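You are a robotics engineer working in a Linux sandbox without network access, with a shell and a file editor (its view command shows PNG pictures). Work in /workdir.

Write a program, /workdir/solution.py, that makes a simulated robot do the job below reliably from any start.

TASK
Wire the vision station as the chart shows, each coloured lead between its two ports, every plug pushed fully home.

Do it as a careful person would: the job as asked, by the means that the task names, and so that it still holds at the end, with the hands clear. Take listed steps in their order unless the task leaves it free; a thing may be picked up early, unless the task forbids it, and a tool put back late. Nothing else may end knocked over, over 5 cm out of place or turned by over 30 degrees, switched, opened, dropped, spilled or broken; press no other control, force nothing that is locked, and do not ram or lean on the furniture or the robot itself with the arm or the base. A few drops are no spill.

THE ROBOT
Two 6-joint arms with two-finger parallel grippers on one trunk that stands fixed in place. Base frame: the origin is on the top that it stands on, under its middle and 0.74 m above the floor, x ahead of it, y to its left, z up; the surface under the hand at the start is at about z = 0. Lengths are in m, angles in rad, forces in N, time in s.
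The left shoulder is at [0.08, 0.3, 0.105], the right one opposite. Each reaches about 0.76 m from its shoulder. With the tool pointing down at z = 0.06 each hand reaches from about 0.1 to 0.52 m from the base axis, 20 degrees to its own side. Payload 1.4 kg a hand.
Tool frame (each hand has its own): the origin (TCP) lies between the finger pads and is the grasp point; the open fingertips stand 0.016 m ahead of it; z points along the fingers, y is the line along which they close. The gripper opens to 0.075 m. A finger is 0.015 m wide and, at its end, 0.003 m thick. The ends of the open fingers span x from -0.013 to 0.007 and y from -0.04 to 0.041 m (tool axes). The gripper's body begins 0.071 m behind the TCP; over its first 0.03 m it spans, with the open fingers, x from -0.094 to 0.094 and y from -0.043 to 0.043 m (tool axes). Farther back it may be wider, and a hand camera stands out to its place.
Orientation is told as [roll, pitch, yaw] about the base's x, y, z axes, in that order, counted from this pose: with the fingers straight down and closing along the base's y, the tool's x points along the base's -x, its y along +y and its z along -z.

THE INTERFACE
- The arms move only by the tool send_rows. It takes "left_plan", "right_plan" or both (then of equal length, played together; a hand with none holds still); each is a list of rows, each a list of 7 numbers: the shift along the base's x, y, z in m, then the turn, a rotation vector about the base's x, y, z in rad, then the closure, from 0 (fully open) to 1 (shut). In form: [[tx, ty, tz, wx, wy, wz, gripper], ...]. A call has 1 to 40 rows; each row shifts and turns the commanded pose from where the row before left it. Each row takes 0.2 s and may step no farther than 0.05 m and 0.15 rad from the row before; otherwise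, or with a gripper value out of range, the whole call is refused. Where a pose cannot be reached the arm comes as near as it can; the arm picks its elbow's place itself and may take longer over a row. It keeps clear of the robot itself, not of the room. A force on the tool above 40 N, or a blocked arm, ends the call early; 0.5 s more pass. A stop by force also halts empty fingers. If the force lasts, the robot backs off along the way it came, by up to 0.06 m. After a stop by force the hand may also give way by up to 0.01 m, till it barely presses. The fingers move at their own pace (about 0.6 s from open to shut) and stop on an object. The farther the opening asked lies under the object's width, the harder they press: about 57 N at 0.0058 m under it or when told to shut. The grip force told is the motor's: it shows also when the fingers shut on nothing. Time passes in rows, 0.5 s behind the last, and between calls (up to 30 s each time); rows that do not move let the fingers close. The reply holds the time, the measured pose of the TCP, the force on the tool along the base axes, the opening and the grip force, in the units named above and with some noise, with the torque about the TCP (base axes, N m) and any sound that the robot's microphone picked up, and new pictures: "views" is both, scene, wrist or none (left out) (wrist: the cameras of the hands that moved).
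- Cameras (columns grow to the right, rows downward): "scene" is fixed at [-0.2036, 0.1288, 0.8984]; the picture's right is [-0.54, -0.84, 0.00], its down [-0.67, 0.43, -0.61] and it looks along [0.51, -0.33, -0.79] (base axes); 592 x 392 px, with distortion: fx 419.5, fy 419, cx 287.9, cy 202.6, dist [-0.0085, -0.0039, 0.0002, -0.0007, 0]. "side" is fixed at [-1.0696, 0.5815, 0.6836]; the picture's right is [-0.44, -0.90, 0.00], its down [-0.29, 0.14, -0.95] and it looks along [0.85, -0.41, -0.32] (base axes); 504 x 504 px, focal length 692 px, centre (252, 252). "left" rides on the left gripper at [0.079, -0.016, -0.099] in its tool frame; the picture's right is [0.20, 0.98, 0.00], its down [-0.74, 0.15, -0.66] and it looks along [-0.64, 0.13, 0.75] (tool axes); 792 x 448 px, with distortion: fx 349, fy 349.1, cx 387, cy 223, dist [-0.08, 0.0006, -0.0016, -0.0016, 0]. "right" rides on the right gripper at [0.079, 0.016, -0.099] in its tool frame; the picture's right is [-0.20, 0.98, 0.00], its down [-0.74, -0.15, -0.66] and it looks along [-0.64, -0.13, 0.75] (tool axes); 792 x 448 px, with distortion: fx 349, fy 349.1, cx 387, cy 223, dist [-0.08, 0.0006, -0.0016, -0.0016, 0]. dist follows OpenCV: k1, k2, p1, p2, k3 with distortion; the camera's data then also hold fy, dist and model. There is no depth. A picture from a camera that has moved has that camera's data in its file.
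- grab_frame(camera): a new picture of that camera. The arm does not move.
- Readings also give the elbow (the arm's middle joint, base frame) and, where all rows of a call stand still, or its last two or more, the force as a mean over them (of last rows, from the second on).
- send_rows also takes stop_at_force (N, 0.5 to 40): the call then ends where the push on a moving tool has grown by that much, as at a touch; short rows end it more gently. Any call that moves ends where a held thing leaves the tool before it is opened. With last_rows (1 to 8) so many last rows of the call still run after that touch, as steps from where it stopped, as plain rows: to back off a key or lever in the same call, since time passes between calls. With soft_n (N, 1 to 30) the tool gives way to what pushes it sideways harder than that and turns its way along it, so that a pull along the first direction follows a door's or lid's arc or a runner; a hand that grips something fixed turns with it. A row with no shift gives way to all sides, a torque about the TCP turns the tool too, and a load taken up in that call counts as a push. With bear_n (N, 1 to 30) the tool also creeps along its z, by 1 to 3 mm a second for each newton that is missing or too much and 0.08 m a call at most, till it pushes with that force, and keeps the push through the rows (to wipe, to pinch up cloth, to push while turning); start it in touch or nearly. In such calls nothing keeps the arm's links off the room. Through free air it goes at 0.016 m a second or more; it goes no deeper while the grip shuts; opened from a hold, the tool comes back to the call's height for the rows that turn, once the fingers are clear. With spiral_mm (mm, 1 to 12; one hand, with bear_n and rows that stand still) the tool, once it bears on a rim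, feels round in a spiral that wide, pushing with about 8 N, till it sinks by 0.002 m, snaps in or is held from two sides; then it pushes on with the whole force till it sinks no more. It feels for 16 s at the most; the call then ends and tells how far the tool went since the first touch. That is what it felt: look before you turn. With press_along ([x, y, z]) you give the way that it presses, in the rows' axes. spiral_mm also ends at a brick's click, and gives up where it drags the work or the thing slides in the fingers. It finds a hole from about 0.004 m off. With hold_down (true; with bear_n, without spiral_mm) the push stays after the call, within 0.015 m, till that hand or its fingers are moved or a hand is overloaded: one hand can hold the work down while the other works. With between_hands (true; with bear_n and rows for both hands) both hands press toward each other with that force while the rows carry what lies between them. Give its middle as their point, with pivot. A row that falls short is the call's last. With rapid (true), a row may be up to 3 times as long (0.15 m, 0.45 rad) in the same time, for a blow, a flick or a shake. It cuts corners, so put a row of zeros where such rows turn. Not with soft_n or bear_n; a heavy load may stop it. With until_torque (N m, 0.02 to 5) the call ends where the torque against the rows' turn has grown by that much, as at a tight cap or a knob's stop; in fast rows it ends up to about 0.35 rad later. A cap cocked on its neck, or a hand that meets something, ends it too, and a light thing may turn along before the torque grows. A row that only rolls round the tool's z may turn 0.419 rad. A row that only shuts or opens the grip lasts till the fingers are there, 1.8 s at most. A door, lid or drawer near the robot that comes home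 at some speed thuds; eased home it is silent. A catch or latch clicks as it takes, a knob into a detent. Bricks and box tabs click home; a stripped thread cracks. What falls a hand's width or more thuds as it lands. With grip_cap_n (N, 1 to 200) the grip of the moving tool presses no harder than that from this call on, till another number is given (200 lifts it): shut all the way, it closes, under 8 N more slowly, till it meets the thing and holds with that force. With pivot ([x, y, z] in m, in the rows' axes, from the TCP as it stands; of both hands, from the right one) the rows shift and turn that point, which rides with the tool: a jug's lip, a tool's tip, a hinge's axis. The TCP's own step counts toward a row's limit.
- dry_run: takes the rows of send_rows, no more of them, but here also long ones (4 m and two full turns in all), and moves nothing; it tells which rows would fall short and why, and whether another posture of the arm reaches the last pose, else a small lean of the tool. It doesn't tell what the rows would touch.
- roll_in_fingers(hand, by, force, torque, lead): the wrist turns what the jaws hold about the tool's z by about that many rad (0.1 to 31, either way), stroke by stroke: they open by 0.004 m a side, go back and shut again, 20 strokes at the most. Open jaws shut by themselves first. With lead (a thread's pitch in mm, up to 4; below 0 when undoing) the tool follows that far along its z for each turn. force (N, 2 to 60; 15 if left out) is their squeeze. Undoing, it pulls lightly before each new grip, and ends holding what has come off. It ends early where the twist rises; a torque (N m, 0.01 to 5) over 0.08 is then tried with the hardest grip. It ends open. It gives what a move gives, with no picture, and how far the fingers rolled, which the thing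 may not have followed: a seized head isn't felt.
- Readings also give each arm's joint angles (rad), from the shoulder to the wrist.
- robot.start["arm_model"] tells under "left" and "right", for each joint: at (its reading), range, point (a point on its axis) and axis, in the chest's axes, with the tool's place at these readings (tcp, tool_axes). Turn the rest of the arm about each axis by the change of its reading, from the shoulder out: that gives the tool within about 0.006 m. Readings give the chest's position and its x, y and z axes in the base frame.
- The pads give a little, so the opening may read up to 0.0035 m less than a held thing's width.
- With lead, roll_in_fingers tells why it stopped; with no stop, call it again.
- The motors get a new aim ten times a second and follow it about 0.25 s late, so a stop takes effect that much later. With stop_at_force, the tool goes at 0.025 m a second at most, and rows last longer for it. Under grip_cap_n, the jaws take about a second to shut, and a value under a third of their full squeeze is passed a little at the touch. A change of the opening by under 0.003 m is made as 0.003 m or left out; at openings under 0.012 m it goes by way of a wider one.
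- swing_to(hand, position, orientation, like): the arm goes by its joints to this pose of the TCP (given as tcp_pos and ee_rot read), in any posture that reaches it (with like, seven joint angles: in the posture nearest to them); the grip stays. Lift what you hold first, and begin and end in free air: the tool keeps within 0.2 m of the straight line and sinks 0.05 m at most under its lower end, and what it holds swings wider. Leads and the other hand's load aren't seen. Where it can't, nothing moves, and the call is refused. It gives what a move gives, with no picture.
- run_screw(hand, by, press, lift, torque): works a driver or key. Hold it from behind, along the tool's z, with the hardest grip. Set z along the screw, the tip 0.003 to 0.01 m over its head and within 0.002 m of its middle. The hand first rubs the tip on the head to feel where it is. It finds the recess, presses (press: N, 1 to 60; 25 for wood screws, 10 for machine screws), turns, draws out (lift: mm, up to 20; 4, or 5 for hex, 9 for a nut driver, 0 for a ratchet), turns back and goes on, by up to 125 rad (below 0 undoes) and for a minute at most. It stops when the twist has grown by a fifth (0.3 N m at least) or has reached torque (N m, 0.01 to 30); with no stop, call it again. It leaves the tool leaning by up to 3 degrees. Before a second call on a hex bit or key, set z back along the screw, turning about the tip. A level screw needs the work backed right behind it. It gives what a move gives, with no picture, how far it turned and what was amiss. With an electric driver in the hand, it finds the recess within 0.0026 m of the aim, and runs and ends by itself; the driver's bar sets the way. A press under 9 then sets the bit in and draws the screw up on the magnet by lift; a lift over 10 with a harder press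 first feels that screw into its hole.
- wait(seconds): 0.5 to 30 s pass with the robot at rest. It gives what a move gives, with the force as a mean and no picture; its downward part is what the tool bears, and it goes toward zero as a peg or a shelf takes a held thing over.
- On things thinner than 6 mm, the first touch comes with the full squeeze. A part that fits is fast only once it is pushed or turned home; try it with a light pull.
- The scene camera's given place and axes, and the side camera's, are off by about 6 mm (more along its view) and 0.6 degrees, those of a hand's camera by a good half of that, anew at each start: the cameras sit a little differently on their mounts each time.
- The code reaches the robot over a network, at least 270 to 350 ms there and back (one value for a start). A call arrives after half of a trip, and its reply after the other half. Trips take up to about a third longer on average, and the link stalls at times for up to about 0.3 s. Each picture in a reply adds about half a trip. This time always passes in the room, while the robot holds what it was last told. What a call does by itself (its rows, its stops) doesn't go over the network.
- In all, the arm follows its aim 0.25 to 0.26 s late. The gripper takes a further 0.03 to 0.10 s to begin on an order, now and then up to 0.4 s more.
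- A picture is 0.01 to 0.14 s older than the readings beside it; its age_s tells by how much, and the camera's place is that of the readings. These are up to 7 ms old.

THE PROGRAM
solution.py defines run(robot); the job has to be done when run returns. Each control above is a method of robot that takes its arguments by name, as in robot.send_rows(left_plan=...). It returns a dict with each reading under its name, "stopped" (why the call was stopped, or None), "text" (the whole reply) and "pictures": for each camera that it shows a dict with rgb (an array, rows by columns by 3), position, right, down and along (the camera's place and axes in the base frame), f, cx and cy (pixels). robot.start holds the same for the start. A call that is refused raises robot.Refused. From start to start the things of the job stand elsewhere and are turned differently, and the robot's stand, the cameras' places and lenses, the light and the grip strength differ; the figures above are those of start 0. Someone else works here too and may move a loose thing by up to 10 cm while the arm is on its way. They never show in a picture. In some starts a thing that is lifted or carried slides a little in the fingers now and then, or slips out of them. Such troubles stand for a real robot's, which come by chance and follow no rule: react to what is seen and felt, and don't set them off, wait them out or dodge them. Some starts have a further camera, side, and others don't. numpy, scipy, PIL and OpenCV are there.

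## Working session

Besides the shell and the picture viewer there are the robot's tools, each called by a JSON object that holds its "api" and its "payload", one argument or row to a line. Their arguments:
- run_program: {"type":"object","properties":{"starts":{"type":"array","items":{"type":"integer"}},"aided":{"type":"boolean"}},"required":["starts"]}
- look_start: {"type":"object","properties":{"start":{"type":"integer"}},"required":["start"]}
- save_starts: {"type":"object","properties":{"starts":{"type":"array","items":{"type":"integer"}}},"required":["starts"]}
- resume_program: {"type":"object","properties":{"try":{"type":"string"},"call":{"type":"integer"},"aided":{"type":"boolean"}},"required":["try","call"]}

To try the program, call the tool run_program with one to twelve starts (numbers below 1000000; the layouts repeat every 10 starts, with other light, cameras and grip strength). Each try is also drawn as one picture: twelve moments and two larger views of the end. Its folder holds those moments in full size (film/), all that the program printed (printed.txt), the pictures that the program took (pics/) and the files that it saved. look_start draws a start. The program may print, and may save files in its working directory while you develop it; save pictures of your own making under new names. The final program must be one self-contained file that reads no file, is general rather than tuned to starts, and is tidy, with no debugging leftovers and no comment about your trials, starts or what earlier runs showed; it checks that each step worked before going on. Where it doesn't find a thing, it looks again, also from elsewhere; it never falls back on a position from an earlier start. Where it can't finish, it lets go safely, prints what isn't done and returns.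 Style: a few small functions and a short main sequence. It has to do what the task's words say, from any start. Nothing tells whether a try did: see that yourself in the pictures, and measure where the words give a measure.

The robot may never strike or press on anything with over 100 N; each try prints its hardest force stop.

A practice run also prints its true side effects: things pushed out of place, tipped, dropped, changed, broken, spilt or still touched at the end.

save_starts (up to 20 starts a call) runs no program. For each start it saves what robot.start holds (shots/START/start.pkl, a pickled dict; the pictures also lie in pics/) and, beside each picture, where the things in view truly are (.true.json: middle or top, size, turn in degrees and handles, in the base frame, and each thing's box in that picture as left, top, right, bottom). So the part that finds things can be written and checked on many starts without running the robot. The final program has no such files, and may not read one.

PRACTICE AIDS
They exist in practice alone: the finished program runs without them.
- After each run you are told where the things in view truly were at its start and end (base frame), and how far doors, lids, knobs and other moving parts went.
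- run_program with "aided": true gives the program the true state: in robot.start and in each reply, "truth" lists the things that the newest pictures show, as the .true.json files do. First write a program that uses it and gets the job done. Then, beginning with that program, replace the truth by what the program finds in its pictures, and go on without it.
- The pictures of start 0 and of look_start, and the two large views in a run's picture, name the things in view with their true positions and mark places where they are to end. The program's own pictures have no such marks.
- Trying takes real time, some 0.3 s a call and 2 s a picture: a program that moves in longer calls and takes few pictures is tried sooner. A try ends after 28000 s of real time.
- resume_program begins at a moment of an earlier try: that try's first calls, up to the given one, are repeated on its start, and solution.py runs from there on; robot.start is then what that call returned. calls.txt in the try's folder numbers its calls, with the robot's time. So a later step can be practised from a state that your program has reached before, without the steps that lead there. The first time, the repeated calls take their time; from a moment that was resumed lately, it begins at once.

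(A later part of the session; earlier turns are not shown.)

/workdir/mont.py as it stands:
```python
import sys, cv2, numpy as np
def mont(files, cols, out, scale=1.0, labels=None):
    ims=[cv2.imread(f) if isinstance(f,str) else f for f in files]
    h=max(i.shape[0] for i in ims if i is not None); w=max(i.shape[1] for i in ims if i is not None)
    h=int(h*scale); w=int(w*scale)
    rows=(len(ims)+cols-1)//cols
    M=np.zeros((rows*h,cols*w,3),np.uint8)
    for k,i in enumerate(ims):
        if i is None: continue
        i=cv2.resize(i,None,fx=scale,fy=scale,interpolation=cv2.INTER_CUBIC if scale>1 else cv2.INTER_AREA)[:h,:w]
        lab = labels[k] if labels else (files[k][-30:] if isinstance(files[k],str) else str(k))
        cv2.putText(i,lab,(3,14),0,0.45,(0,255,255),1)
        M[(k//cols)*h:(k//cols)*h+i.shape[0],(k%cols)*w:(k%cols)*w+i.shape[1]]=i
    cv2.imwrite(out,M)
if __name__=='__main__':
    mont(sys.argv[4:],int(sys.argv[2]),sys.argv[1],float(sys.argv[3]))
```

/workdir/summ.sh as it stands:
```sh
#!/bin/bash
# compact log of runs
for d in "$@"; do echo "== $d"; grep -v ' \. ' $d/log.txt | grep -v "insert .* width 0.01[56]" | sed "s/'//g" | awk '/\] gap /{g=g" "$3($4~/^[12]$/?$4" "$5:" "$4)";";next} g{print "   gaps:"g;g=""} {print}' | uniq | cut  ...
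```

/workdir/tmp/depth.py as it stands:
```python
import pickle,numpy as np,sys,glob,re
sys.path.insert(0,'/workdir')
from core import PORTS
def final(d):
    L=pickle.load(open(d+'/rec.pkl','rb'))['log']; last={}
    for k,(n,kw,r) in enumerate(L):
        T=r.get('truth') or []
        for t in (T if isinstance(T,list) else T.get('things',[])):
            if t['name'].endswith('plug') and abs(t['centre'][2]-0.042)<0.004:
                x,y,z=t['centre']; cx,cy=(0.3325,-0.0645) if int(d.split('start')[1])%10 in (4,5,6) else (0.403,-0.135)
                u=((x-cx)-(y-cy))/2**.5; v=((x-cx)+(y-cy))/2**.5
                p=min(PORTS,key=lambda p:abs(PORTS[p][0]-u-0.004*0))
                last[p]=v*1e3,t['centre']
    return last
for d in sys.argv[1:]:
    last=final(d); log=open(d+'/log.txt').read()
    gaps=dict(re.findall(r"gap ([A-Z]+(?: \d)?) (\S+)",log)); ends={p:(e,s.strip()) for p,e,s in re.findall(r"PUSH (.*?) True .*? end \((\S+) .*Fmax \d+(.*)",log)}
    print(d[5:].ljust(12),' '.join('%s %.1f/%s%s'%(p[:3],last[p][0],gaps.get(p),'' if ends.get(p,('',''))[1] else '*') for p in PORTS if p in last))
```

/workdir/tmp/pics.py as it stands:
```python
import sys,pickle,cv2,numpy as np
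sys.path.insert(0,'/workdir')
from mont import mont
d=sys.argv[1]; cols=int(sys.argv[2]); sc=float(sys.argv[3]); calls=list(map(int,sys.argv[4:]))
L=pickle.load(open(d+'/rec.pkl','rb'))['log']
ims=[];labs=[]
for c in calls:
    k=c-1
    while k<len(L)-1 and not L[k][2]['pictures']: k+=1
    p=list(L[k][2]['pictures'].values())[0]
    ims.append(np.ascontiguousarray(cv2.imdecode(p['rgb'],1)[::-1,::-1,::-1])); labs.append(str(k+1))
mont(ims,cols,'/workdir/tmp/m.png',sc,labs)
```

{"api": "run_program", "payload": {
  "starts": [24,29,36,46,41,40,42,43,45,47],
  "aided": true
}}

```text
start 24: the program ran to its end; ended at 1058 s after 789 calls; force stops 0; side effects: none; picture: runs/035_start24/film.png
truly, at the start (base frame, m): green lead middle [0.16, -0.081, 0.005]; green plug middle [0.265, -0.115, 0.008], turned -61.0 degrees; green plug middle [0.189, 0.026, 0.008], turned -62.0 degrees; red lead middle [0.016, 0.11, 0.004]; red plug middle [0.124, 0.125, 0.008], turned -35.0 degrees; red plug middle [-0.007, 0.217, 0.008], turned -35.0 degrees; yellow lead middle [0.43, -0.411, 0.004]; yellow plug middle [0.445, -0.303, 0.008], turned -55.0 degrees; yellow plug middle [0.538, -0.433, 0.008], turned -55.0 degrees; blue lead middle [0.224, -0.148, 0.004]; blue plug middle [0.248, -0.042, 0.008], turned -60.0 degrees; blue plug middle [0.329, -0.18, 0.008], turned -60.0 degrees; wiring chart middle [0.514, 0.083, 0.191], turned -39.0 degrees; leaflet middle [0.75, 0.354, 0.133], turned 135.0 degrees
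truly, at the end (base frame, m): green lead middle [0.224, -0.068, 0.033]; green plug middle [0.316, -0.057, 0.042], turned -44.0 degrees; green plug middle [0.215, 0.044, 0.042], turned -44.0 degrees; red lead middle [0.176, -0.017, 0.035]; red plug middle [0.29, -0.034, 0.041], turned -45.0 degrees; red plug middle [0.16, 0.097, 0.042], turned -45.0 degrees; yellow lead middle [0.379, -0.22, 0.033]; yellow plug middle [0.363, -0.106, 0.042], turned -43.0 degrees; yellow plug middle [0.493, -0.236, 0.041], turned -45.0 degrees; blue lead middle [0.329, -0.164, 0.03]; blue plug middle [0.337, -0.081, 0.042], turned -48.0 degrees; blue plug middle [0.439, -0.183, 0.042], turned -45.0 degrees; wiring chart middle [0.514, 0.083, 0.191], turned -39.0 degrees; leaflet middle [0.75, 0.354, 0.133], turned 135.0 degrees
['All four leads are plugged in.'] troubles 3 cpu 55

start 29: the program ran to its end; ended at 1026 s after 816 calls; force stops 0; side effects: none; picture: runs/035_start29/film.png
truly, at the start (base frame, m): green lead middle [0.234, -0.172, 0.004]; green plug middle [0.343, -0.153, 0.008], turned -34.0 degrees; green plug middle [0.21, -0.064, 0.008], turned -34.0 degrees; red lead middle [0.187, -0.066, 0.004]; red plug middle [0.296, -0.055, 0.008], turned -37.0 degrees; red plug middle [0.168, 0.042, 0.008], turned -37.0 degrees; yellow lead middle [0.445, -0.524, 0.004]; yellow plug middle [0.392, -0.428, 0.008], turned -18.0 degrees; yellow plug middle [0.544, -0.478, 0.008], turned -18.0 degrees; blue lead middle [0.366, -0.315, 0.004]; blue plug middle [0.392, -0.21, 0.008], turned -61.0 degrees; blue plug middle [0.469, -0.35, 0.008], turned -61.0 degrees; wiring chart middle [0.543, 0.051, 0.191], turned -45.0 degrees; leaflet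 middle [0.821, 0.284, 0.133], turned 135.0 degrees
truly, at the end (base frame, m): green lead middle [0.28, -0.132, 0.034]; green plug middle [0.386, -0.127, 0.042], turned -45.0 degrees; green plug middle [0.285, -0.026, 0.042], turned -45.0 degrees; red lead middle [0.248, -0.087, 0.032]; red plug middle [0.361, -0.104, 0.042], turned -45.0 degrees; red plug middle [0.231, 0.026, 0.041], turned -45.0 degrees; yellow lead middle [0.449, -0.29, 0.034]; yellow plug middle [0.433, -0.177, 0.042], turned -44.0 degrees; yellow plug middle [0.563, -0.306, 0.042], turned -45.0 degrees; blue lead middle [0.406, -0.257, 0.03]; blue plug middle [0.409, -0.152, 0.042], turned -45.0 degrees; blue plug middle [0.51, -0.254, 0.042], turned -44.0 degrees; wiring chart middle [0.543, 0.051, 0.191], turned -45.0 degrees; leaflet middle [0.821, 0.284, 0.133], turned 135.0 degrees
['All four leads are plugged in.'] troubles 1 cpu 53

start 36: the program ran to its end; ended at 614 s after 466 calls; force stops 0; side effects: none; picture: runs/035_start36/film.png
truly, at the start (base frame, m): green lead middle [0.129, -0.108, 0.005]; green plug middle [0.235, -0.101, 0.008], turned -36.0 degrees; green plug middle [0.115, 0.006, 0.008], turned -36.0 degrees; red lead middle [-0.012, 0.105, 0.004]; red plug middle [0.095, 0.124, 0.008], turned -33.0 degrees; red plug middle [-0.039, 0.211, 0.008], turned -33.0 degrees; yellow lead middle [0.493, -0.385, 0.004]; yellow plug middle [0.493, -0.276, 0.008], turned -47.0 degrees; yellow plug middle [0.602, -0.392, 0.008], turned -47.0 degrees; blue lead middle [0.204, -0.158, 0.004]; blue plug middle [0.193, -0.05, 0.008], turned -40.0 degrees; blue plug middle [0.314, -0.154, 0.008], turned -42.0 degrees; wiring chart middle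 [0.547, 0.082, 0.191], turned -46.0 degrees
truly, at the end (base frame, m): green lead middle [0.234, -0.069, 0.037]; green plug middle [0.316, -0.057, 0.042], turned -43.0 degrees; green plug middle [0.215, 0.044, 0.042], turned -44.0 degrees; red lead middle [0.176, -0.016, 0.038]; red plug middle [0.29, -0.034, 0.043], turned -46.0 degrees; red plug middle [0.16, 0.097, 0.042], turned -45.0 degrees; yellow lead middle [0.378, -0.22, 0.035]; yellow plug middle [0.363, -0.106, 0.042], turned -43.0 degrees; yellow plug middle [0.493, -0.236, 0.042], turned -45.0 degrees; blue lead middle [0.329, -0.175, 0.031]; blue plug middle [0.338, -0.081, 0.042], turned -47.0 degrees; blue plug middle [0.439, -0.183, 0.042], turned -46.0 degrees; wiring chart middle [0.547, 0.082, 0.191], turned -46.0 degrees
['All four leads are plugged in.'] troubles 0 cpu 30

start 46: the program ran to its end; ended at 1075 s after 810 calls; force stops 0; side effects: none; picture: runs/035_start46/film.png
truly, at the start (base frame, m): green lead middle [0.129, -0.108, 0.005]; green plug middle [0.235, -0.101, 0.008], turned -36.0 degrees; green plug middle [0.115, 0.006, 0.008], turned -36.0 degrees; red lead middle [-0.012, 0.105, 0.004]; red plug middle [0.095, 0.124, 0.008], turned -33.0 degrees; red plug middle [-0.039, 0.211, 0.008], turned -33.0 degrees; yellow lead middle [0.493, -0.385, 0.004]; yellow plug middle [0.493, -0.276, 0.008], turned -47.0 degrees; yellow plug middle [0.602, -0.392, 0.008], turned -47.0 degrees; blue lead middle [0.204, -0.158, 0.004]; blue plug middle [0.193, -0.05, 0.008], turned -40.0 degrees; blue plug middle [0.314, -0.154, 0.008], turned -42.0 degrees; wiring chart middle [0.547, 0.082, 0.191], turned -46.0 degrees
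truly, at the end (base frame, m): green lead middle [0.226, -0.068, 0.036]; green plug middle [0.316, -0.057, 0.041], turned -44.0 degrees; green plug middle [0.215, 0.045, 0.042], turned -44.0 degrees; red lead middle [0.176, -0.017, 0.037]; red plug middle [0.29, -0.033, 0.042], turned -45.0 degrees; red plug middle [0.16, 0.097, 0.042], turned -45.0 degrees; yellow lead middle [0.378, -0.218, 0.044]; yellow plug middle [0.363, -0.106, 0.042], turned -45.0 degrees; yellow plug middle [0.493, -0.236, 0.042], turned -45.0 degrees; blue lead middle [0.326, -0.166, 0.034]; blue plug middle [0.338, -0.082, 0.042], turned -45.0 degrees; blue plug middle [0.439, -0.183, 0.042], turned -45.0 degrees; wiring chart middle [0.547, 0.082, 0.191], turned -46.0 degrees
['All four leads are plugged in.'] troubles 1 cpu 51

start 41: the program ran to its end; ended at 882 s after 638 calls; force stops 0; side effects: none; picture: runs/035_start41/film.png
truly, at the start (base frame, m): green lead middle [0.226, -0.182, 0.004]; green plug middle [0.343, -0.169, 0.008], turned -34.0 degrees; green plug middle [0.21, -0.08, 0.008], turned -34.0 degrees; red lead middle [0.138, 0.053, 0.004]; red plug middle [0.24, 0.107, 0.008], turned -13.0 degrees; red plug middle [0.084, 0.142, 0.008], turned -13.0 degrees; yellow lead middle [0.678, -0.394, 0.004]; yellow plug middle [0.785, -0.369, 0.008], turned -30.0 degrees; blue lead middle [0.344, -0.324, 0.004]; blue plug middle [0.29, -0.229, 0.008], turned -17.0 degrees; blue plug middle [0.443, -0.276, 0.008], turned -17.0 degrees; wiring chart middle [0.529, 0.027, 0.191], turned -49.0 degrees; leaflet middle [0.821, 0.284, 0.133], turned 135.0 degrees
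truly, at the end (base frame, m): green lead middle [0.273, -0.123, 0.032]; green plug middle [0.387, -0.127, 0.042], turned -45.0 degrees; green plug middle [0.285, -0.026, 0.042], turned -45.0 degrees; red lead middle [0.242, -0.084, 0.036]; red plug middle [0.361, -0.104, 0.042], turned -45.0 degrees; red plug middle [0.231, 0.026, 0.042], turned -45.0 degrees; yellow lead middle [0.448, -0.29, 0.037]; yellow plug middle [0.433, -0.177, 0.042], turned -44.0 degrees; yellow plug middle [0.563, -0.306, 0.042], turned -45.0 degrees; blue lead middle [0.405, -0.257, 0.032]; blue plug middle [0.409, -0.153, 0.042], turned -45.0 degrees; blue plug middle [0.51, -0.254, 0.042], turned -45.0 degrees; wiring chart middle [0.529, 0.027, 0.191], turned -49.0 degrees; leaflet middle [0.821, 0.284, 0.133], turned 135.0 degrees
['All four leads are plugged in.'] troubles 0 cpu 42

start 40: the program ran to its end; ended at 613 s after 455 calls; force stops 0; side effects: none; picture: runs/035_start40/film.png
truly, at the start (base frame, m): green lead middle [0.198, -0.113, 0.004]; green plug middle [0.287, -0.18, 0.008], turned -81.0 degrees; green plug middle [0.26, -0.022, 0.008], turned -81.0 degrees; red lead middle [0.113, 0.071, 0.004]; red plug middle [0.205, 0.012, 0.008], turned -75.0 degrees; red plug middle [0.165, 0.167, 0.008], turned -75.0 degrees; yellow lead middle [0.563, -0.522, 0.004]; yellow plug middle [0.517, -0.423, 0.008], turned -22.0 degrees; yellow plug middle [0.665, -0.483, 0.008], turned -22.0 degrees; blue lead middle [0.425, -0.33, 0.004]; blue plug middle [0.379, -0.231, 0.008], turned -22.0 degrees; blue plug middle [0.527, -0.292, 0.008], turned -22.0 degrees; wiring chart middle [0.617, -0.042, 0.191], turned -55.0 degrees; leaflet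 middle [0.821, 0.284, 0.133], turned 135.0 degrees
truly, at the end (base frame, m): green lead middle [0.28, -0.132, 0.032]; green plug middle [0.387, -0.127, 0.042], turned -45.0 degrees; green plug middle [0.285, -0.026, 0.042], turned -46.0 degrees; red lead middle [0.247, -0.087, 0.036]; red plug middle [0.361, -0.104, 0.042], turned -45.0 degrees; red plug middle [0.231, 0.026, 0.042], turned -45.0 degrees; yellow lead middle [0.449, -0.29, 0.035]; yellow plug middle [0.433, -0.176, 0.042], turned -44.0 degrees; yellow plug middle [0.563, -0.306, 0.042], turned -45.0 degrees; blue lead middle [0.405, -0.256, 0.032]; blue plug middle [0.409, -0.152, 0.042], turned -45.0 degrees; blue plug middle [0.51, -0.253, 0.042], turned -45.0 degrees; wiring chart middle [0.617, -0.042, 0.191], turned -55.0 degrees; leaflet middle [0.821, 0.284, 0.133], turned 135.0 degrees
['All four leads are plugged in.'] troubles 0 cpu 29

start 42: the program ran to its end; ended at 729 s after 567 calls; force stops 0; side effects: none; picture: runs/035_start42/film.png
truly, at the start (base frame, m): green lead middle [0.224, -0.207, 0.004]; green plug middle [0.333, -0.186, 0.008], turned -33.0 degrees; green plug middle [0.198, -0.1, 0.008], turned -33.0 degrees; red lead middle [0.164, 0.115, 0.004]; red plug middle [0.269, 0.146, 0.008], turned -27.0 degrees; red plug middle [0.126, 0.218, 0.008], turned -27.0 degrees; yellow lead middle [0.505, -0.475, 0.004]; yellow plug middle [0.55, -0.375, 0.008], turned -72.0 degrees; yellow plug middle [0.601, -0.527, 0.008], turned -72.0 degrees; blue lead middle [0.423, -0.334, 0.004]; blue plug middle [0.389, -0.231, 0.008], turned -29.0 degrees; blue plug middle [0.529, -0.308, 0.008], turned -29.0 degrees; wiring chart middle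 [0.555, 0.022, 0.191], turned -53.0 degrees; leaflet middle [0.821, 0.284, 0.133], turned 135.0 degrees
truly, at the end (base frame, m): green lead middle [0.281, -0.132, 0.032]; green plug middle [0.387, -0.127, 0.042], turned -44.0 degrees; green plug middle [0.285, -0.026, 0.042], turned -45.0 degrees; red lead middle [0.247, -0.087, 0.035]; red plug middle [0.361, -0.104, 0.042], turned -45.0 degrees; red plug middle [0.231, 0.026, 0.041], turned -45.0 degrees; yellow lead middle [0.449, -0.29, 0.034]; yellow plug middle [0.433, -0.177, 0.042], turned -44.0 degrees; yellow plug middle [0.563, -0.307, 0.041], turned -44.0 degrees; blue lead middle [0.406, -0.257, 0.031]; blue plug middle [0.409, -0.152, 0.042], turned -45.0 degrees; blue plug middle [0.51, -0.254, 0.042], turned -44.0 degrees; wiring chart middle [0.555, 0.022, 0.191], turned -53.0 degrees; leaflet middle [0.821, 0.284, 0.133], turned 135.0 degrees
['All four leads are plugged in.'] troubles 0 cpu 37

start 43: the program ran to its end; ended at 574 s after 474 calls; force stops 0; side effects: none; picture: runs/035_start43/film.png
truly, at the start (base frame, m): green lead middle [0.212, -0.193, 0.004]; green plug middle [0.316, -0.156, 0.008], turned -24.0 degrees; green plug middle [0.17, -0.09, 0.008], turned -24.0 degrees; red lead middle [0.121, -0.018, 0.004]; red plug middle [0.23, -0.004, 0.008], turned -36.0 degrees; red plug middle [0.1, 0.09, 0.008], turned -36.0 degrees; yellow lead middle [0.53, -0.427, 0.004]; yellow plug middle [0.553, -0.32, 0.008], turned -59.0 degrees; yellow plug middle [0.635, -0.457, 0.008], turned -59.0 degrees; blue lead middle [0.344, -0.285, 0.004]; blue plug middle [0.391, -0.187, 0.008], turned -73.0 degrees; blue plug middle [0.438, -0.34, 0.008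], turned -73.0 degrees; wiring chart middle [0.598, -0.039, 0.191], turned -46.0 degrees; leaflet middle [0.821, 0.284, 0.133], turned 135.0 degrees
truly, at the end (base frame, m): green lead middle [0.28, -0.132, 0.032]; green plug middle [0.387, -0.127, 0.042], turned -45.0 degrees; green plug middle [0.285, -0.026, 0.042], turned -45.0 degrees; red lead middle [0.247, -0.087, 0.035]; red plug middle [0.361, -0.104, 0.042], turned -45.0 degrees; red plug middle [0.231, 0.026, 0.042], turned -45.0 degrees; yellow lead middle [0.449, -0.29, 0.036]; yellow plug middle [0.433, -0.176, 0.042], turned -45.0 degrees; yellow plug middle [0.563, -0.306, 0.042], turned -45.0 degrees; blue lead middle [0.405, -0.256, 0.031]; blue plug middle [0.409, -0.152, 0.042], turned -46.0 degrees; blue plug middle [0.51, -0.254, 0.042], turned -45.0 degrees; wiring chart middle [0.598, -0.039, 0.191], turned -46.0 degrees; leaflet middle [0.821, 0.284, 0.133], turned 135.0 degrees
['All four leads are plugged in.'] troubles 0 cpu 31

start 45: the program ran to its end; ended at 582 s after 467 calls; force stops 0; side effects: none; picture: runs/035_start45/film.png
truly, at the start (base frame, m): green lead middle [0.148, -0.064, 0.005]; green plug middle [0.259, -0.059, 0.008], turned -43.0 degrees; green plug middle [0.14, 0.044, 0.008], turned -44.0 degrees; red lead middle [0.109, 0.015, 0.004]; red plug middle [0.217, 0.0, 0.008], turned -50.0 degrees; red plug middle [0.116, 0.124, 0.008], turned -51.0 degrees; yellow lead middle [0.619, -0.356, 0.004]; yellow plug middle [0.572, -0.257, 0.008], turned -22.0 degrees; yellow plug middle [0.721, -0.316, 0.008], turned -22.0 degrees; blue lead middle [0.321, -0.268, 0.004]; blue plug middle [0.307, -0.16, 0.008], turned -40.0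 degrees; blue plug middle [0.43, -0.262, 0.008], turned -40.0 degrees; wiring chart middle [0.533, 0.083, 0.191], turned -52.0 degrees
truly, at the end (base frame, m): green lead middle [0.21, -0.062, 0.034]; green plug middle [0.316, -0.057, 0.042], turned -44.0 degrees; green plug middle [0.215, 0.045, 0.042], turned -45.0 degrees; red lead middle [0.177, -0.016, 0.034]; red plug middle [0.29, -0.033, 0.042], turned -45.0 degrees; red plug middle [0.16, 0.096, 0.043], turned -45.0 degrees; yellow lead middle [0.378, -0.219, 0.034]; yellow plug middle [0.363, -0.106, 0.042], turned -45.0 degrees; yellow plug middle [0.493, -0.236, 0.042], turned -45.0 degrees; blue lead middle [0.335, -0.186, 0.031]; blue plug middle [0.338, -0.082, 0.042], turned -45.0 degrees; blue plug middle [0.439, -0.183, 0.042], turned -44.0 degrees; wiring chart middle [0.533, 0.083, 0.191], turned -52.0 degrees
['All four leads are plugged in.'] troubles 0 cpu 30

start 47: the program ran to its end; ended at 699 s after 530 calls; force stops 0; side effects: none; picture: runs/035_start47/film.png
truly, at the start (base frame, m): green lead middle [0.209, -0.2, 0.004]; green plug middle [0.321, -0.212, 0.008], turned -51.0 degrees; green plug middle [0.214, -0.091, 0.008], turned -50.0 degrees; red lead middle [0.119, 0.059, 0.004]; red plug middle [0.221, 0.018, 0.008], turned -65.0 degrees; red plug middle [0.153, 0.163, 0.008], turned -65.0 degrees; yellow lead middle [0.626, -0.468, 0.004]; yellow plug middle [0.598, -0.362, 0.008], turned -32.0 degrees; yellow plug middle [0.734, -0.447, 0.008], turned -32.0 degrees; blue lead middle [0.342, -0.254, 0.004]; blue plug middle [0.359, -0.146, 0.008], turned -56.0 degrees; blue plug middle [0.449, -0.278, 0.008], turned -56.0 degrees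; wiring chart middle [0.579, -0.023, 0.191], turned -45.0 degrees; leaflet middle [0.821, 0.284, 0.133], turned 135.0 degrees
truly, at the end (base frame, m): green lead middle [0.281, -0.132, 0.031]; green plug middle [0.386, -0.127, 0.042], turned -44.0 degrees; green plug middle [0.285, -0.026, 0.042], turned -46.0 degrees; red lead middle [0.247, -0.087, 0.035]; red plug middle [0.361, -0.104, 0.041], turned -45.0 degrees; red plug middle [0.231, 0.026, 0.042], turned -45.0 degrees; yellow lead middle [0.448, -0.29, 0.036]; yellow plug middle [0.433, -0.177, 0.042], turned -44.0 degrees; yellow plug middle [0.563, -0.306, 0.043], turned -45.0 degrees; blue lead middle [0.405, -0.257, 0.031]; blue plug middle [0.409, -0.152, 0.042], turned -45.0 degrees; blue plug middle [0.51, -0.254, 0.042], turned -44.0 degrees; wiring chart middle [0.579, -0.023, 0.191], turned -45.0 degrees; leaflet middle [0.821, 0.284, 0.133], turned 135.0 degrees
['All four leads are plugged in.'] troubles 0 cpu 35
```

```bash
cd /workdir; cp core.py tmp/core_035.py; python3 tmp/depth.py runs/035_*; bash summ.sh runs/035_start24 runs/035_start29 | cut -c1-115
```

```text
035_start24  LIG -7.8/-0.1* CAM -6.4/-0.2 OUT -8.5/0.5 LAN -6.4/0.0 USB -8.5/-0.1 IN  -7.8/-0.0 BEA -8.5/0.2* SEN -7.8/0.0
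035_start29  LIG -7.8/0.3 CAM -6.4/-0.3 OUT -7.8/0.0 LAN -6.4/-0.2 USB -7.8/-0.1 IN  -8.5/-0.2 BEA -8.5/0.1 SEN -7.8/-0.3
035_start36  LIG -7.8/0.0 CAM -6.4/-0.2 OUT -8.5/-0.4 LAN -6.4/0.2 USB -7.8/-0.6 IN  -7.8/-0.3 BEA -8.5/-0.4 SEN -7.8/-0.3
035_start40  LIG -7.8/-0.1 CAM -6.4/-0.3 OUT -7.8/-0.3 LAN -5.7/-0.4 USB -7.8/-0.3 IN  -7.8/-0.3 BEA -7.8/-0.3 SEN -7.8/-0.4
035_start41  LIG -7.8/-0.4 CAM -6.4/-0.4 OUT -7.8/-0.4 LAN -5.7/-0.3* USB -8.5/-0.4 IN  -8.5/-0.2 BEA -8.5/-0.2 SEN -7.8/-0.4
035_start42  LIG -7.8/0.1 CAM -6.4/-0.5 OUT -7.8/-0.4 LAN -5.7/-0.0 USB -7.8/-0.3 IN  -8.5/-0.4 BEA -8.5/-0.0 SEN -8.5/0.2
035_start43  LIG -7.8/0.0 CAM -6.4/-0.2 OUT -7.8/-0.3 LAN -5.7/-0.2 USB -7.8/-0.2 IN  -7.8/-0.4 BEA -8.5/-0.1 SEN -7.8/-0.4
035_start45  LIG -8.5/-0.4 CAM -5.7/-0.5 OUT -7.8/-0.3 LAN -6.4/-0.1 USB -8.5/-0.2 IN  -7.8/-0.5 BEA -8.5/0.0 SEN -7.8/0.1
035_start46  LIG -7.8/-0.1 CAM -5.7/-0.4 OUT -7.8/-0.1 LAN -6.4/0.2 USB -8.5/-0.6 IN  -7.8/-0.4 BEA -8.5/-0.4* SEN -7.8/-0.4
035_start47  LIG -7.8/-0.0 CAM -6.4/-0.1 OUT -7.8/0.1 LAN -6.4/0.1 USB -7.8/-0.5* IN  -8.5/-0.3 BEA -8.5/-0.4 SEN -7.8/-0.6
== runs/035_start24
[14] roll LIGHT 0.25
[20] search green [CAMERA, LAN] (-161 -30 6 y-15) (-5 -76 6 y-18) 1016 others 4 harm [1, 1]
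[20]  > bring_plug
[26] search green [CAMERA, LAN] (-162 -29 6 y-16) (-5 -76 6 y-18) 1067 others 4 harm [1, 1]
[28]  pick (-5 -76 6 y-18) tilt 0.65 back 22 turn -0.0
[66]   PUSH LAN True aimed (-10.6 -0.5 -2.1) end (-0.8 0.2 0.2) steps 7 light 3 Fmax 19 snap
[74] search blue [USB, BEACON] (84 -75 6 y-14) (-72 -34 6 y-13) 894 others 4 harm [0, 0]
[76]  pick (-72 -34 6 y-13) tilt 0.65 back 22 turn -0.0
[116]   PUSH USB True aimed (-7.2 -0.0 -1.0) end (-0.9 -0.0 -0.3) steps 10 light 4 Fmax 16 snap
[124] search green [CAMERA] (-131 -62 6 y13) 315 others 4 harm [0]
[126]  pick (-131 -62 6 y13) tilt 0.65 back 22 turn -0.0
[170]   PUSH CAMERA True aimed (-11.9 -1.6 -0.8) end (-1.4 0.3 0.1) steps 12 light 8 Fmax 18 snap
[184] search blue [BEACON] (109 -84 10 y-16) 862 others 4 harm [0]
[186]  pick (109 -84 10 y-16) tilt 0.75 back 22 turn -0.0
[213]   PUSH BEACON False aimed (-8.0 -0.1 2.4) end (-10.6 1.0 4.4) steps 4 light 4 Fmax 11 
[213] !! advance blue: the plug has slid in the fingers
[214]   lay down (103 -103 17 y-16)
   gaps: BEACON inf;
[234] search blue [BEACON] (108 -83 10 y-11) 872 others 4 harm [0]
[236]  pick (108 -83 10 y-11) tilt 0.75 back 22 turn -0.0
[244]  > draw_back
[261]   PUSH BEACON False aimed (-6.1 -0.1 -2.3) end (-8.5 0.4 -4.3) steps 2 light 2 Fmax 0 
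[284]   PUSH BEACON False aimed (-8.0 1.3 -3.8) end (-8.8 0.2 5.3) steps 8 light 8 Fmax 12 
[284] !! advance blue: the plug has slid in the fingers
[285]   lay down (104 -101 17 y-10)
   gaps: BEACON inf;
[305] search blue [BEACON] (112 -81 8 y-10) 907 others 4 harm [0]
[305]  > bring_plug
[307]  pick (112 -81 8 y-10) tilt 0.3 back 22 turn -0.0
[316]   lay down (124 -142 19 y-0)
[333] search blue [BEACON] (135 -116 8 y-26) 871 others 4 harm [0]
[335]  pick (135 -116 8 y-26) tilt 0.75 back 22 turn -0.0
[378]   PUSH BEACON True aimed (-9.9 -0.5 -2.4) end (-0.7 -0.2 2.2) steps 12 light 5 Fmax 19 snap
[386] search red [LIGHT, OUT 2] (-285 -4 7 y10) (-449 -30 6 y11) 868 others 2 harm [0, 0]
[388]  pick (-285 -4 7 y10) tilt 0.65 back 22 turn 0.5
[394] !! advance red: something is in the way
   gaps: LIGHT inf; OUT2 inf;
[408] search red [LIGHT, OUT 2] (-288 0 7 y11) (-448 -31 6 y12) 911 others 2 harm [0, 0]
[410]  pick (-288 0 7 y11) tilt 0.53 back 26 turn 0.3
[417]  > draw_back
[451]   PUSH OUT 2 True aimed (-10.2 0.1 -2.2) end (-1.9 0.5 -0.2) steps 10 light 6 Fmax 15 snap
[459] search red [LIGHT] (-257 -79 6 y38) 465 others 2 harm [0]
[461]  pick (-257 -79 6 y38) tilt 0.5 back 26 turn -0.0
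[495]   PUSH LIGHT True aimed (-9.1 0.0 -0.5) end (-2.3 0.1 0.1) steps 7 light 2 Fmax 19 snap
[503] search yellow [IN 1, SENSOR] (249 -83 11 y-10) (413 -108 6 y-10) 826 others 0 harm [0, 0]
[505]  pick (249 -83 11 y-10) tilt 0.65 back 22 turn -0.0
[537]   PUSH IN 1 True aimed (-10.9 -0.5 -1.2) end (-1.5 0.3 -0.0) steps 7 light 3 Fmax 13 snap
[545] search yellow [SENSOR] (265 -111 9 y-51) 156 others 0 harm [0]
[547]  pick (265 -111 9 y-51) tilt 0.65 back 22 turn -0.0
[586]   PUSH SENSOR True aimed (-10.4 -0.9 -0.7) end (-2.3 0.4 0.2) steps 7 light 2 Fmax 17 snap
[591]   no route (-276 -55 110 y-46)
   gaps: LIGHT 0.8;
[594]  > press_again
[625]   PUSH LIGHT True aimed (0.9 -0.1 -0.6) end (0.9 0.5 -0.5) steps 10 light 2 Fmax 24 
   gaps: CAMERA -0.2; OUT2 0.5; LAN 0.0; USB -0.2; IN1 -0.1; BEACON 0.8;
[681]  > press_again
[713]   PUSH BEACON True aimed (-1.5 0.5 -0.0) end (-1.4 -0.0 0.3) steps 10 light 2 Fmax 26 
[721]   no route (276 -55 110 y46)
   gaps: SENSOR 0.1;
[724]   no route (-276 -55 110 y-46)
   gaps: LIGHT -0.1; CAMERA -0.2; OUT2 0.5; LAN 0.0; USB -0.1; IN1 -0.0; BEACON 0.2;
[787]   no route (276 -55 110 y46)
   gaps: SENSOR 0.0;
[789] !! All four leads are plugged in.
== runs/035_start29
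[20] search green [CAMERA, LAN] (-31 -47 6 y10) (-191 -79 6 y11) 963 others 4 harm [3, 1]
[20]  > bring_plug
[20]   no route (100 -140 130 y0)
[32] search blue [USB, BEACON] (53 -50 6 y-16) (207 -97 6 y-17) 769 others 5 harm [0, 0]
[34]  pick (53 -50 6 y-16) tilt 0.65 back 22 turn -0.0
[75]   PUSH USB True aimed (-7.0 1.3 -0.4) end (1.2 -0.1 -0.2) steps 8 light 2 Fmax 22 snap
[83] search blue [BEACON] (209 -92 7 y-33) 45 others 5 harm [0]
[85]  pick (209 -92 7 y-33) tilt 0.75 back 22 turn -0.0
[147]   PUSH BEACON False aimed (-6.2 0.3 -1.6) end (-6.2 1.0 -0.3) steps 21 light 11 Fmax 27 
[195]   PUSH BEACON False aimed (-5.9 -2.0 1.6) end (-5.2 -0.9 -2.8) steps 20 light 10 Fmax 25 
[229]   PUSH BEACON False aimed (-6.9 -1.3 0.1) end (-7.4 -0.1 -0.5) steps 13 light 6 Fmax 28 
[230] !! advance blue: the plug does not go in
[231]   lay down (196 -109 18 y-34)
   gaps: BEACON inf;
[245] search blue [BEACON] (208 -86 7 y-33) 78 others 5 harm [0]
[247]  pick (208 -86 7 y-33) tilt 0.75 back 22 turn -0.0
[254]  > draw_back
[275]   PUSH BEACON False aimed (-6.7 -0.4 0.8) end (-4.1 -0.7 -4.7) steps 4 light 4 Fmax 4 
[303]   PUSH BEACON True aimed (-4.1 -0.4 2.5) end (-3.9 -1.0 1.8) steps 10 light 2 Fmax 27 
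[305]   no route (100 -140 130 y0)
[329] search yellow [IN 1, SENSOR] (337 -137 7 y26) (196 -210 6 y27) 617 others 4 harm [0, 0]
[331]  pick (196 -210 6 y27) tilt 0.65 back 22 turn -0.0
[365]   PUSH IN 1 True aimed (-8.8 0.2 -1.9) end (-0.3 0.0 0.3) steps 8 light 4 Fmax 15 snap
[373] search yellow [SENSOR] (269 -119 7 y-56) 97 others 4 harm [0]
[375]  pick (269 -119 7 y-56) tilt 0.65 back 22 turn -0.0
[415]   PUSH SENSOR True aimed (-7.7 -0.3 0.4) end (-3.1 0.3 0.5) steps 7 light 3 Fmax 17 snap
[423] search green [CAMERA, LAN] (-31 -47 6 y10) (-191 -79 6 y12) 947 others 2 harm [3, 1]
[425]  pick (-31 -47 6 y10) tilt 0.65 back 22 turn -0.0
[454]   PUSH LAN False aimed (-8.2 -1.4 1.6) end (-12.6 -1.9 3.1) steps 5 light 3 Fmax 13 
[467]   PUSH LAN False aimed (-10.0 0.4 -2.9) end (-11.8 -0.9 2.1) steps 4 light 3 Fmax 11 
[493]   PUSH LAN True aimed (-11.2 -0.7 -1.4) end (2.5 -0.1 -0.3) steps 9 light 5 Fmax 14 snap
[501] search red [LIGHT, OUT 2] (-294 -34 8 y8) (-134 -11 8 y6) 824 others 1 harm [1, 1]
[501]  > bring_plug
[507] search red [LIGHT, OUT 2] (-295 -33 8 y9) (-134 -9 6 y7) 767 others 1 harm [1, 1]
[509]  pick (-134 -9 6 y7) tilt 0.65 back 22 turn -0.0
[543]   PUSH OUT 2 True aimed (-8.5 -0.3 -1.9) end (-0.1 0.2 -0.1) steps 8 light 4 Fmax 19 snap
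[551] search green [CAMERA] (-193 -74 6 y24) 372 others 1 harm [0]
[553]  pick (-193 -74 6 y24) tilt 0.65 back 22 turn -0.0
[589]   PUSH CAMERA True aimed (-10.0 -0.5 0.3) end (0.9 0.3 -0.1) steps 8 light 2 Fmax 21 snap
[597] search red [LIGHT] (-264 -35 7 y32) 732 others 0 harm [0]
[599]  pick (-264 -35 7 y32) tilt 0.65 back 22 turn -0.0
[637]   PUSH LIGHT True aimed (-8.8 -0.8 -1.4) end (-1.1 0.5 0.1) steps 9 light 6 Fmax 11 snap
   gaps: LIGHT 0.3; CAMERA -0.3; OUT2 -0.0; LAN -0.2; USB -0.1; IN1 -0.2; BEACON inf;
[702]   no route (276 -55 110 y46)
   gaps: SENSOR -0.2;
[708] search blue [BEACON] (158 -12 10 y7) 176 others 0 harm [0]
[710]  pick (158 -12 10 y7) tilt 0.75 back 22 turn -0.0
[746]   PUSH BEACON True aimed (-7.9 -0.5 -2.0) end (1.0 -0.4 -0.2) steps 8 light 5 Fmax 12 snap
   gaps: LIGHT 0.3; CAMERA -0.3; OUT2 0.0; LAN -0.2; USB -0.1; IN1 -0.2;
[808]   no route (200 -55 110 y46)
   gaps: BEACON 0.1;
[814]   no route (276 -55 110 y46)
   gaps: SENSOR -0.3;
[816] !! All four leads are plugged in.
```

```bash
cd /workdir && awk -F'[][]' '$2>=85 && $2<=147' runs/035_start29/log.txt | cut -c1-130; echo; awk -F'[][]' '$2>=186 && $2<=284' runs/035_start24/log.txt | cut -c1-130; for d in runs/035_start{36,46,41,40,42,43,45,47}; do echo $d; grep -E "False|!!|press_again|HEARD" $d/log.txt | cut -c1-120; done
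```

```text
[85]  pick (209 -92 7 y-33) tilt 0.75 back 22 turn -0.0
[93]  insert BEACON width 0.0161
[94]   . held True (-1.0 0.9 -1.1 -0.3 5.3 0.4) seen 11
[97]   . held True (-0.4 1.0 -1.1 -0.2 4.7 0.9) seen 19
[99]   . held True (-0.4 0.2 -6.0 -0.1 15.2 -0.7) seen 14
[101]   . held True (-0.3 0.1 -6.2 0.3 15.4 -0.8) seen 15
[103]   . held True (-1.7 0.5 -6.0 0.9 16.3 -0.7) seen 15
[106]     . cmd (2.0 0.0 0.0) F (-4.1 1.4 -0.7) at (-7.5 -1.3 -1.1 0.1 0.4 -0.3)  14 
[108]     . cmd (3.0 0.5 0.5) F (-1.4 -2.7 0.1) at (-7.5 -1.3 -1.2 -0.1 0.4 -0.3)  14 
[110]     . cmd (4.0 1.0 0.9) F (-5.6 -1.7 -1.1) at (-7.5 -1.4 -1.3 -0.1 0.7 -0.6)  14 
[112]     . cmd (4.0 1.6 1.4) F (-5.9 -1.1 -0.8) at (-7.7 -1.0 -1.1 -0.0 0.7 -0.4)  16 
[114]     . cmd (4.0 2.0 1.9) F (-5.9 -1.3 -2.2) at (-7.6 -1.0 -1.1 -0.1 0.5 -0.4)  15 
[116]     . cmd (4.0 2.5 2.5) F (-6.2 -1.7 -1.5) at (-7.7 -0.5 -0.7 0.2 0.3 -0.4)  15 
[118]     . cmd (4.0 2.9 3.0) F (-7.3 -0.5 -2.1) at (-7.5 -0.1 -0.5 0.7 0.1 -0.5)  15 
[120]     . cmd (7.0 1.4 1.5) F (-9.5 -0.1 0.0) at (-5.7 -0.5 0.2 -0.1 -1.9 -0.5)  15 
[122]     . cmd (10.0 0.7 0.8) F (-13.7 2.2 -0.5) at (-5.9 -0.1 0.7 0.4 0.4 -0.4)  15 
[124]     . cmd (4.0 0.9 0.1) F (-3.9 -1.5 1.6) at (-5.9 -0.1 1.1 0.1 -0.4 -0.3)  15 
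[126]     . cmd (4.0 0.9 -0.6) F (-5.9 1.6 -0.7) at (-6.0 0.5 0.5 0.2 0.1 -0.3)  15 
[128]     . cmd (7.0 0.5 -0.3) F (-9.0 1.0 -0.5) at (-6.0 0.7 0.7 0.3 -0.5 -0.2)  15 
[130]     . cmd (4.0 -0.0 -0.8) F (-4.2 0.4 0.8) at (-6.1 0.5 0.3 0.4 0.3 -0.3)  15 
[132]     . cmd (7.0 -0.0 -0.4) F (-9.3 0.0 0.7) at (-6.0 0.6 0.2 0.2 0.5 -0.3)  15 
[134]     . cmd (10.0 -0.0 -0.2) F (-11.9 -0.3 0.4) at (-6.2 0.6 0.3 0.2 0.3 -0.4)  14 
[136]     . cmd (13.0 -0.0 -0.1) F (-15.1 1.6 -1.2) at (-6.1 0.5 0.1 0.2 0.7 -0.3)  16 
[138]     . cmd (16.0 -0.0 -0.1) F (-17.3 -1.6 0.9) at (-6.0 0.5 0.3 0.2 0.1 -0.2)  16 
[140]     . cmd (19.0 -0.0 -0.0) F (-21.2 1.6 -0.3) at (-5.9 0.5 0.2 0.1 0.2 -0.2)  15 
[142]     . cmd (22.0 -0.0 -0.0) F (-23.3 0.3 -0.8) at (-6.0 0.5 0.1 0.1 0.5 -0.2)  15 
[144]     . cmd (25.0 -0.0 -0.0) F (-27.3 -2.0 5.6) at (-6.1 0.6 0.4 0.1 -0.2 -0.2)  15 
[147]     . cmd (0.0 0.0 0.0) F (1.0 -1.0 0.2) at (-6.2 1.0 -0.3 0.0 0.9 -0.1)  15 
[147]   PUSH BEACON False aimed (-6.2 0.3 -1.6) end (-6.2 1.0 -0.3) steps 21 light 11 Fmax 27 

[186]  pick (109 -84 10 y-16) tilt 0.75 back 22 turn -0.0
[194]  insert BEACON width 0.016
[195]   . held True (-2.7 1.2 -1.3 -0.9 6.3 0.8) seen 19
[198]   . held True (-2.8 1.1 -1.3 -0.8 6.4 0.8) seen 17
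[200]   . held True (-2.7 1.2 -3.0 0.2 10.0 0.9) seen 13
[202]   . held True (-3.2 1.1 1.0 -0.1 1.7 0.4) seen 15
[204]   . held False (-3.2 1.1 1.0 -0.1 1.7 0.4) seen 13
[207]     . cmd (2.0 0.0 0.0) F (-1.8 0.2 -0.1) at (-8.6 -0.4 3.4 -0.1 -1.4 -0.2)  12 
[209]     . cmd (3.0 0.1 -0.7) F (-6.4 2.1 0.5) at (-7.4 -0.1 4.3 -0.4 -3.6 -0.3)  12 
[211]     . cmd (4.0 0.1 -1.4) F (-11.2 0.7 2.5) at (-7.4 0.1 4.9 0.3 -2.6 -0.1)  12 
[213]     . cmd (0.0 0.0 0.0) F (-3.1 1.0 1.0) at (-10.6 1.0 4.4 0.5 -0.6 -0.1) UNSEEN 14 
[213]   PUSH BEACON False aimed (-8.0 -0.1 2.4) end (-10.6 1.0 4.4) steps 4 light 4 Fmax 11 
[213] !! advance blue: the plug has slid in the fingers
[214]   lay down (103 -103 17 y-16)
[222] gap BEACON inf
[234] search blue ['BEACON'] (108 -83 10 y-11) 872 others 4 harm [0]
[236]  pick (108 -83 10 y-11) tilt 0.75 back 22 turn -0.0
[244]  > draw_back
[246]  insert BEACON width 0.016
[247]   . held False (-1.1 0.0 -2.1 0.0 5.7 0.0) seen 23
[250]   . held True (-3.3 1.1 -1.3 -0.5 6.5 1.1) seen 16
[252]   . held False (-3.3 1.1 -1.3 -0.5 6.5 1.1) seen 13
[254]   . held True (-4.2 1.3 -5.4 1.2 16.1 0.9) seen 13
[256]   . held True (-1.7 0.5 -2.4 0.1 7.8 0.1) seen 14
[259]     . cmd (2.0 0.0 0.0) F (0.8 -0.5 -2.3) at (-8.1 -1.1 -4.9 0.7 8.7 -0.5)  13 
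[261]     . cmd (0.0 0.0 0.0) F (2.6 -2.3 0.2) at (-8.5 0.4 -4.3 0.1 1.5 0.1) UNSEEN 15 
[261]   PUSH BEACON False aimed (-6.1 -0.1 -2.3) end (-8.5 0.4 -4.3) steps 2 light 2 Fmax 0 
[263]   . held False (-3.8 0.8 -5.6 0.8 16.2 0.1) seen 14
[265]   . held True (-1.7 0.5 -2.3 0.2 7.6 0.1) seen 14
[267]   . held True (-4.4 1.5 -5.4 1.5 16.2 1.4) seen 14
[270]     . cmd (2.0 0.0 0.0) F (-1.1 1.1 -0.9) at (-7.0 0.5 0.7 -1.0 -10.0 -1.4)  15 
[272]     . cmd (3.0 -0.4 -0.6) F (-4.3 2.8 -0.5) at (-7.9 0.2 3.2 0.8 -6.7 -0.1)  13 
[274]     . cmd (4.0 -0.4 -1.3) F (-8.6 2.6 1.9) at (-7.5 0.2 4.2 0.4 -0.1 -0.1)  12 
[276]     . cmd (4.0 -0.5 -2.0) F (-5.7 1.5 2.6) at (-7.6 0.2 4.5 0.3 -0.5 -0.2)  12 
[278]     . cmd (4.0 -0.5 -2.7) F (-8.8 2.6 3.1) at (-7.5 0.2 4.3 0.3 -0.2 -0.1)  12 
[280]     . cmd (4.0 -0.5 -3.4) F (-5.7 1.3 5.3) at (-7.4 0.1 4.7 0.3 -1.2 -0.2)  12 
[282]     . cmd (4.0 -0.6 -4.1) F (-12.3 3.3 3.4) at (-7.7 0.1 5.1 0.4 -1.6 0.2)  12 
[284]     . cmd (0.0 0.0 0.0) F (-3.1 1.8 -0.5) at (-8.8 0.2 5.3 0.2 -0.8 0.2) UNSEEN 13 
[284]   PUSH BEACON False aimed (-8.0 1.3 -3.8) end (-8.8 0.2 5.3) steps 8 light 8 Fmax 12 
[284] !! advance blue: the plug has slid in the fingers
runs/035_start36
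[141]   . held False (-0.4 1.0 0.4 -1.3 1.9 0.1) seen 9
[148]   . held False (-0.4 1.0 0.5 -1.4 1.9 -0.0) seen 7
[466] !! All four leads are plugged in.
runs/035_start46
[135]   . held False (-0.7 0.7 0.5 0.0 0.2 0.1) seen 10
[142]   . held False (-0.5 0.7 0.5 -0.1 -0.1 0.2) seen 8
[144]   . held False (-0.5 0.7 0.5 -0.1 -0.1 0.2) seen 8
[220]   PUSH LAN False aimed (-10.4 1.3 -1.2) end (-1.9 0.2 -3.7) steps 13 light 3 Fmax 23 
[304] !! advance green: stopped in row 17 (right hand): the held thing left the tool; the commanded pose is now the meas
[344]   . held False (0.0 0.0 0.0 0.0 -0.0 0.0) seen 10
[546]  > press_again
[606]  > press_again
[681]  > press_again
[810] !! All four leads are plugged in.
runs/035_start41
[223]   . held False (-0.1 0.5 -0.9 0.7 -0.7 0.0) seen 9
[638] !! All four leads are plugged in.
runs/035_start40
[356]   . held False (1.0 0.7 0.6 -0.4 -0.6 0.5) seen 8
[363]   . held False (-0.9 0.9 0.9 -0.2 0.5 0.1) seen 6
[365]   . held False (-0.9 0.9 0.9 -0.2 0.5 0.1) seen 6
[367]   . held False (-0.9 0.9 0.9 -0.2 0.5 0.1) seen 6
[455] !! All four leads are plugged in.
runs/035_start42
[34]   . held False (-3.3 0.6 1.2 0.5 -2.0 0.4) seen 25
[473]   . held False (1.1 0.6 -1.9 0.1 -0.4 0.5) seen 8
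[567] !! All four leads are plugged in.
runs/035_start43
[315]   . held False (0.0 0.0 0.0 0.0 -0.0 0.0) seen 4
[375]   . held False (-0.2 0.7 0.5 -0.5 0.2 0.2) seen 9
[386]   . held False (-1.5 1.3 0.8 -0.1 1.1 0.5) seen 7
[474] !! All four leads are plugged in.
runs/035_start45
[174]   . held False (-1.2 0.7 0.9 -0.4 -0.2 0.6) seen 9
[181]   . held False (-2.5 0.8 1.1 -0.7 1.1 0.3) seen 7
[183]   . held False (-2.5 0.8 1.1 -0.7 1.1 0.3) seen 7
[467] !! All four leads are plugged in.
runs/035_start47
[438]   . held False (0.2 0.5 0.3 0.3 0.0 0.3) seen 8
[445]   . held False (-1.7 0.8 0.6 0.3 1.3 0.1) seen 6
[530] !! All four leads are plugged in.
```

```bash
cd /workdir && python3 tmp/pics.py runs/035_start29 2 1 101 141; cp tmp/m.png tmp/m1.png;  python3 tmp/pics.py runs/035_start24 2 1 202 211; python3 -c "
import cv2,numpy as np
cv2.imwrite('tmp/m.png',np.vstack([cv2.imread('tmp/m1.png'),cv2.imread('tmp/m.png')]))"
```

```text
(no output)
```

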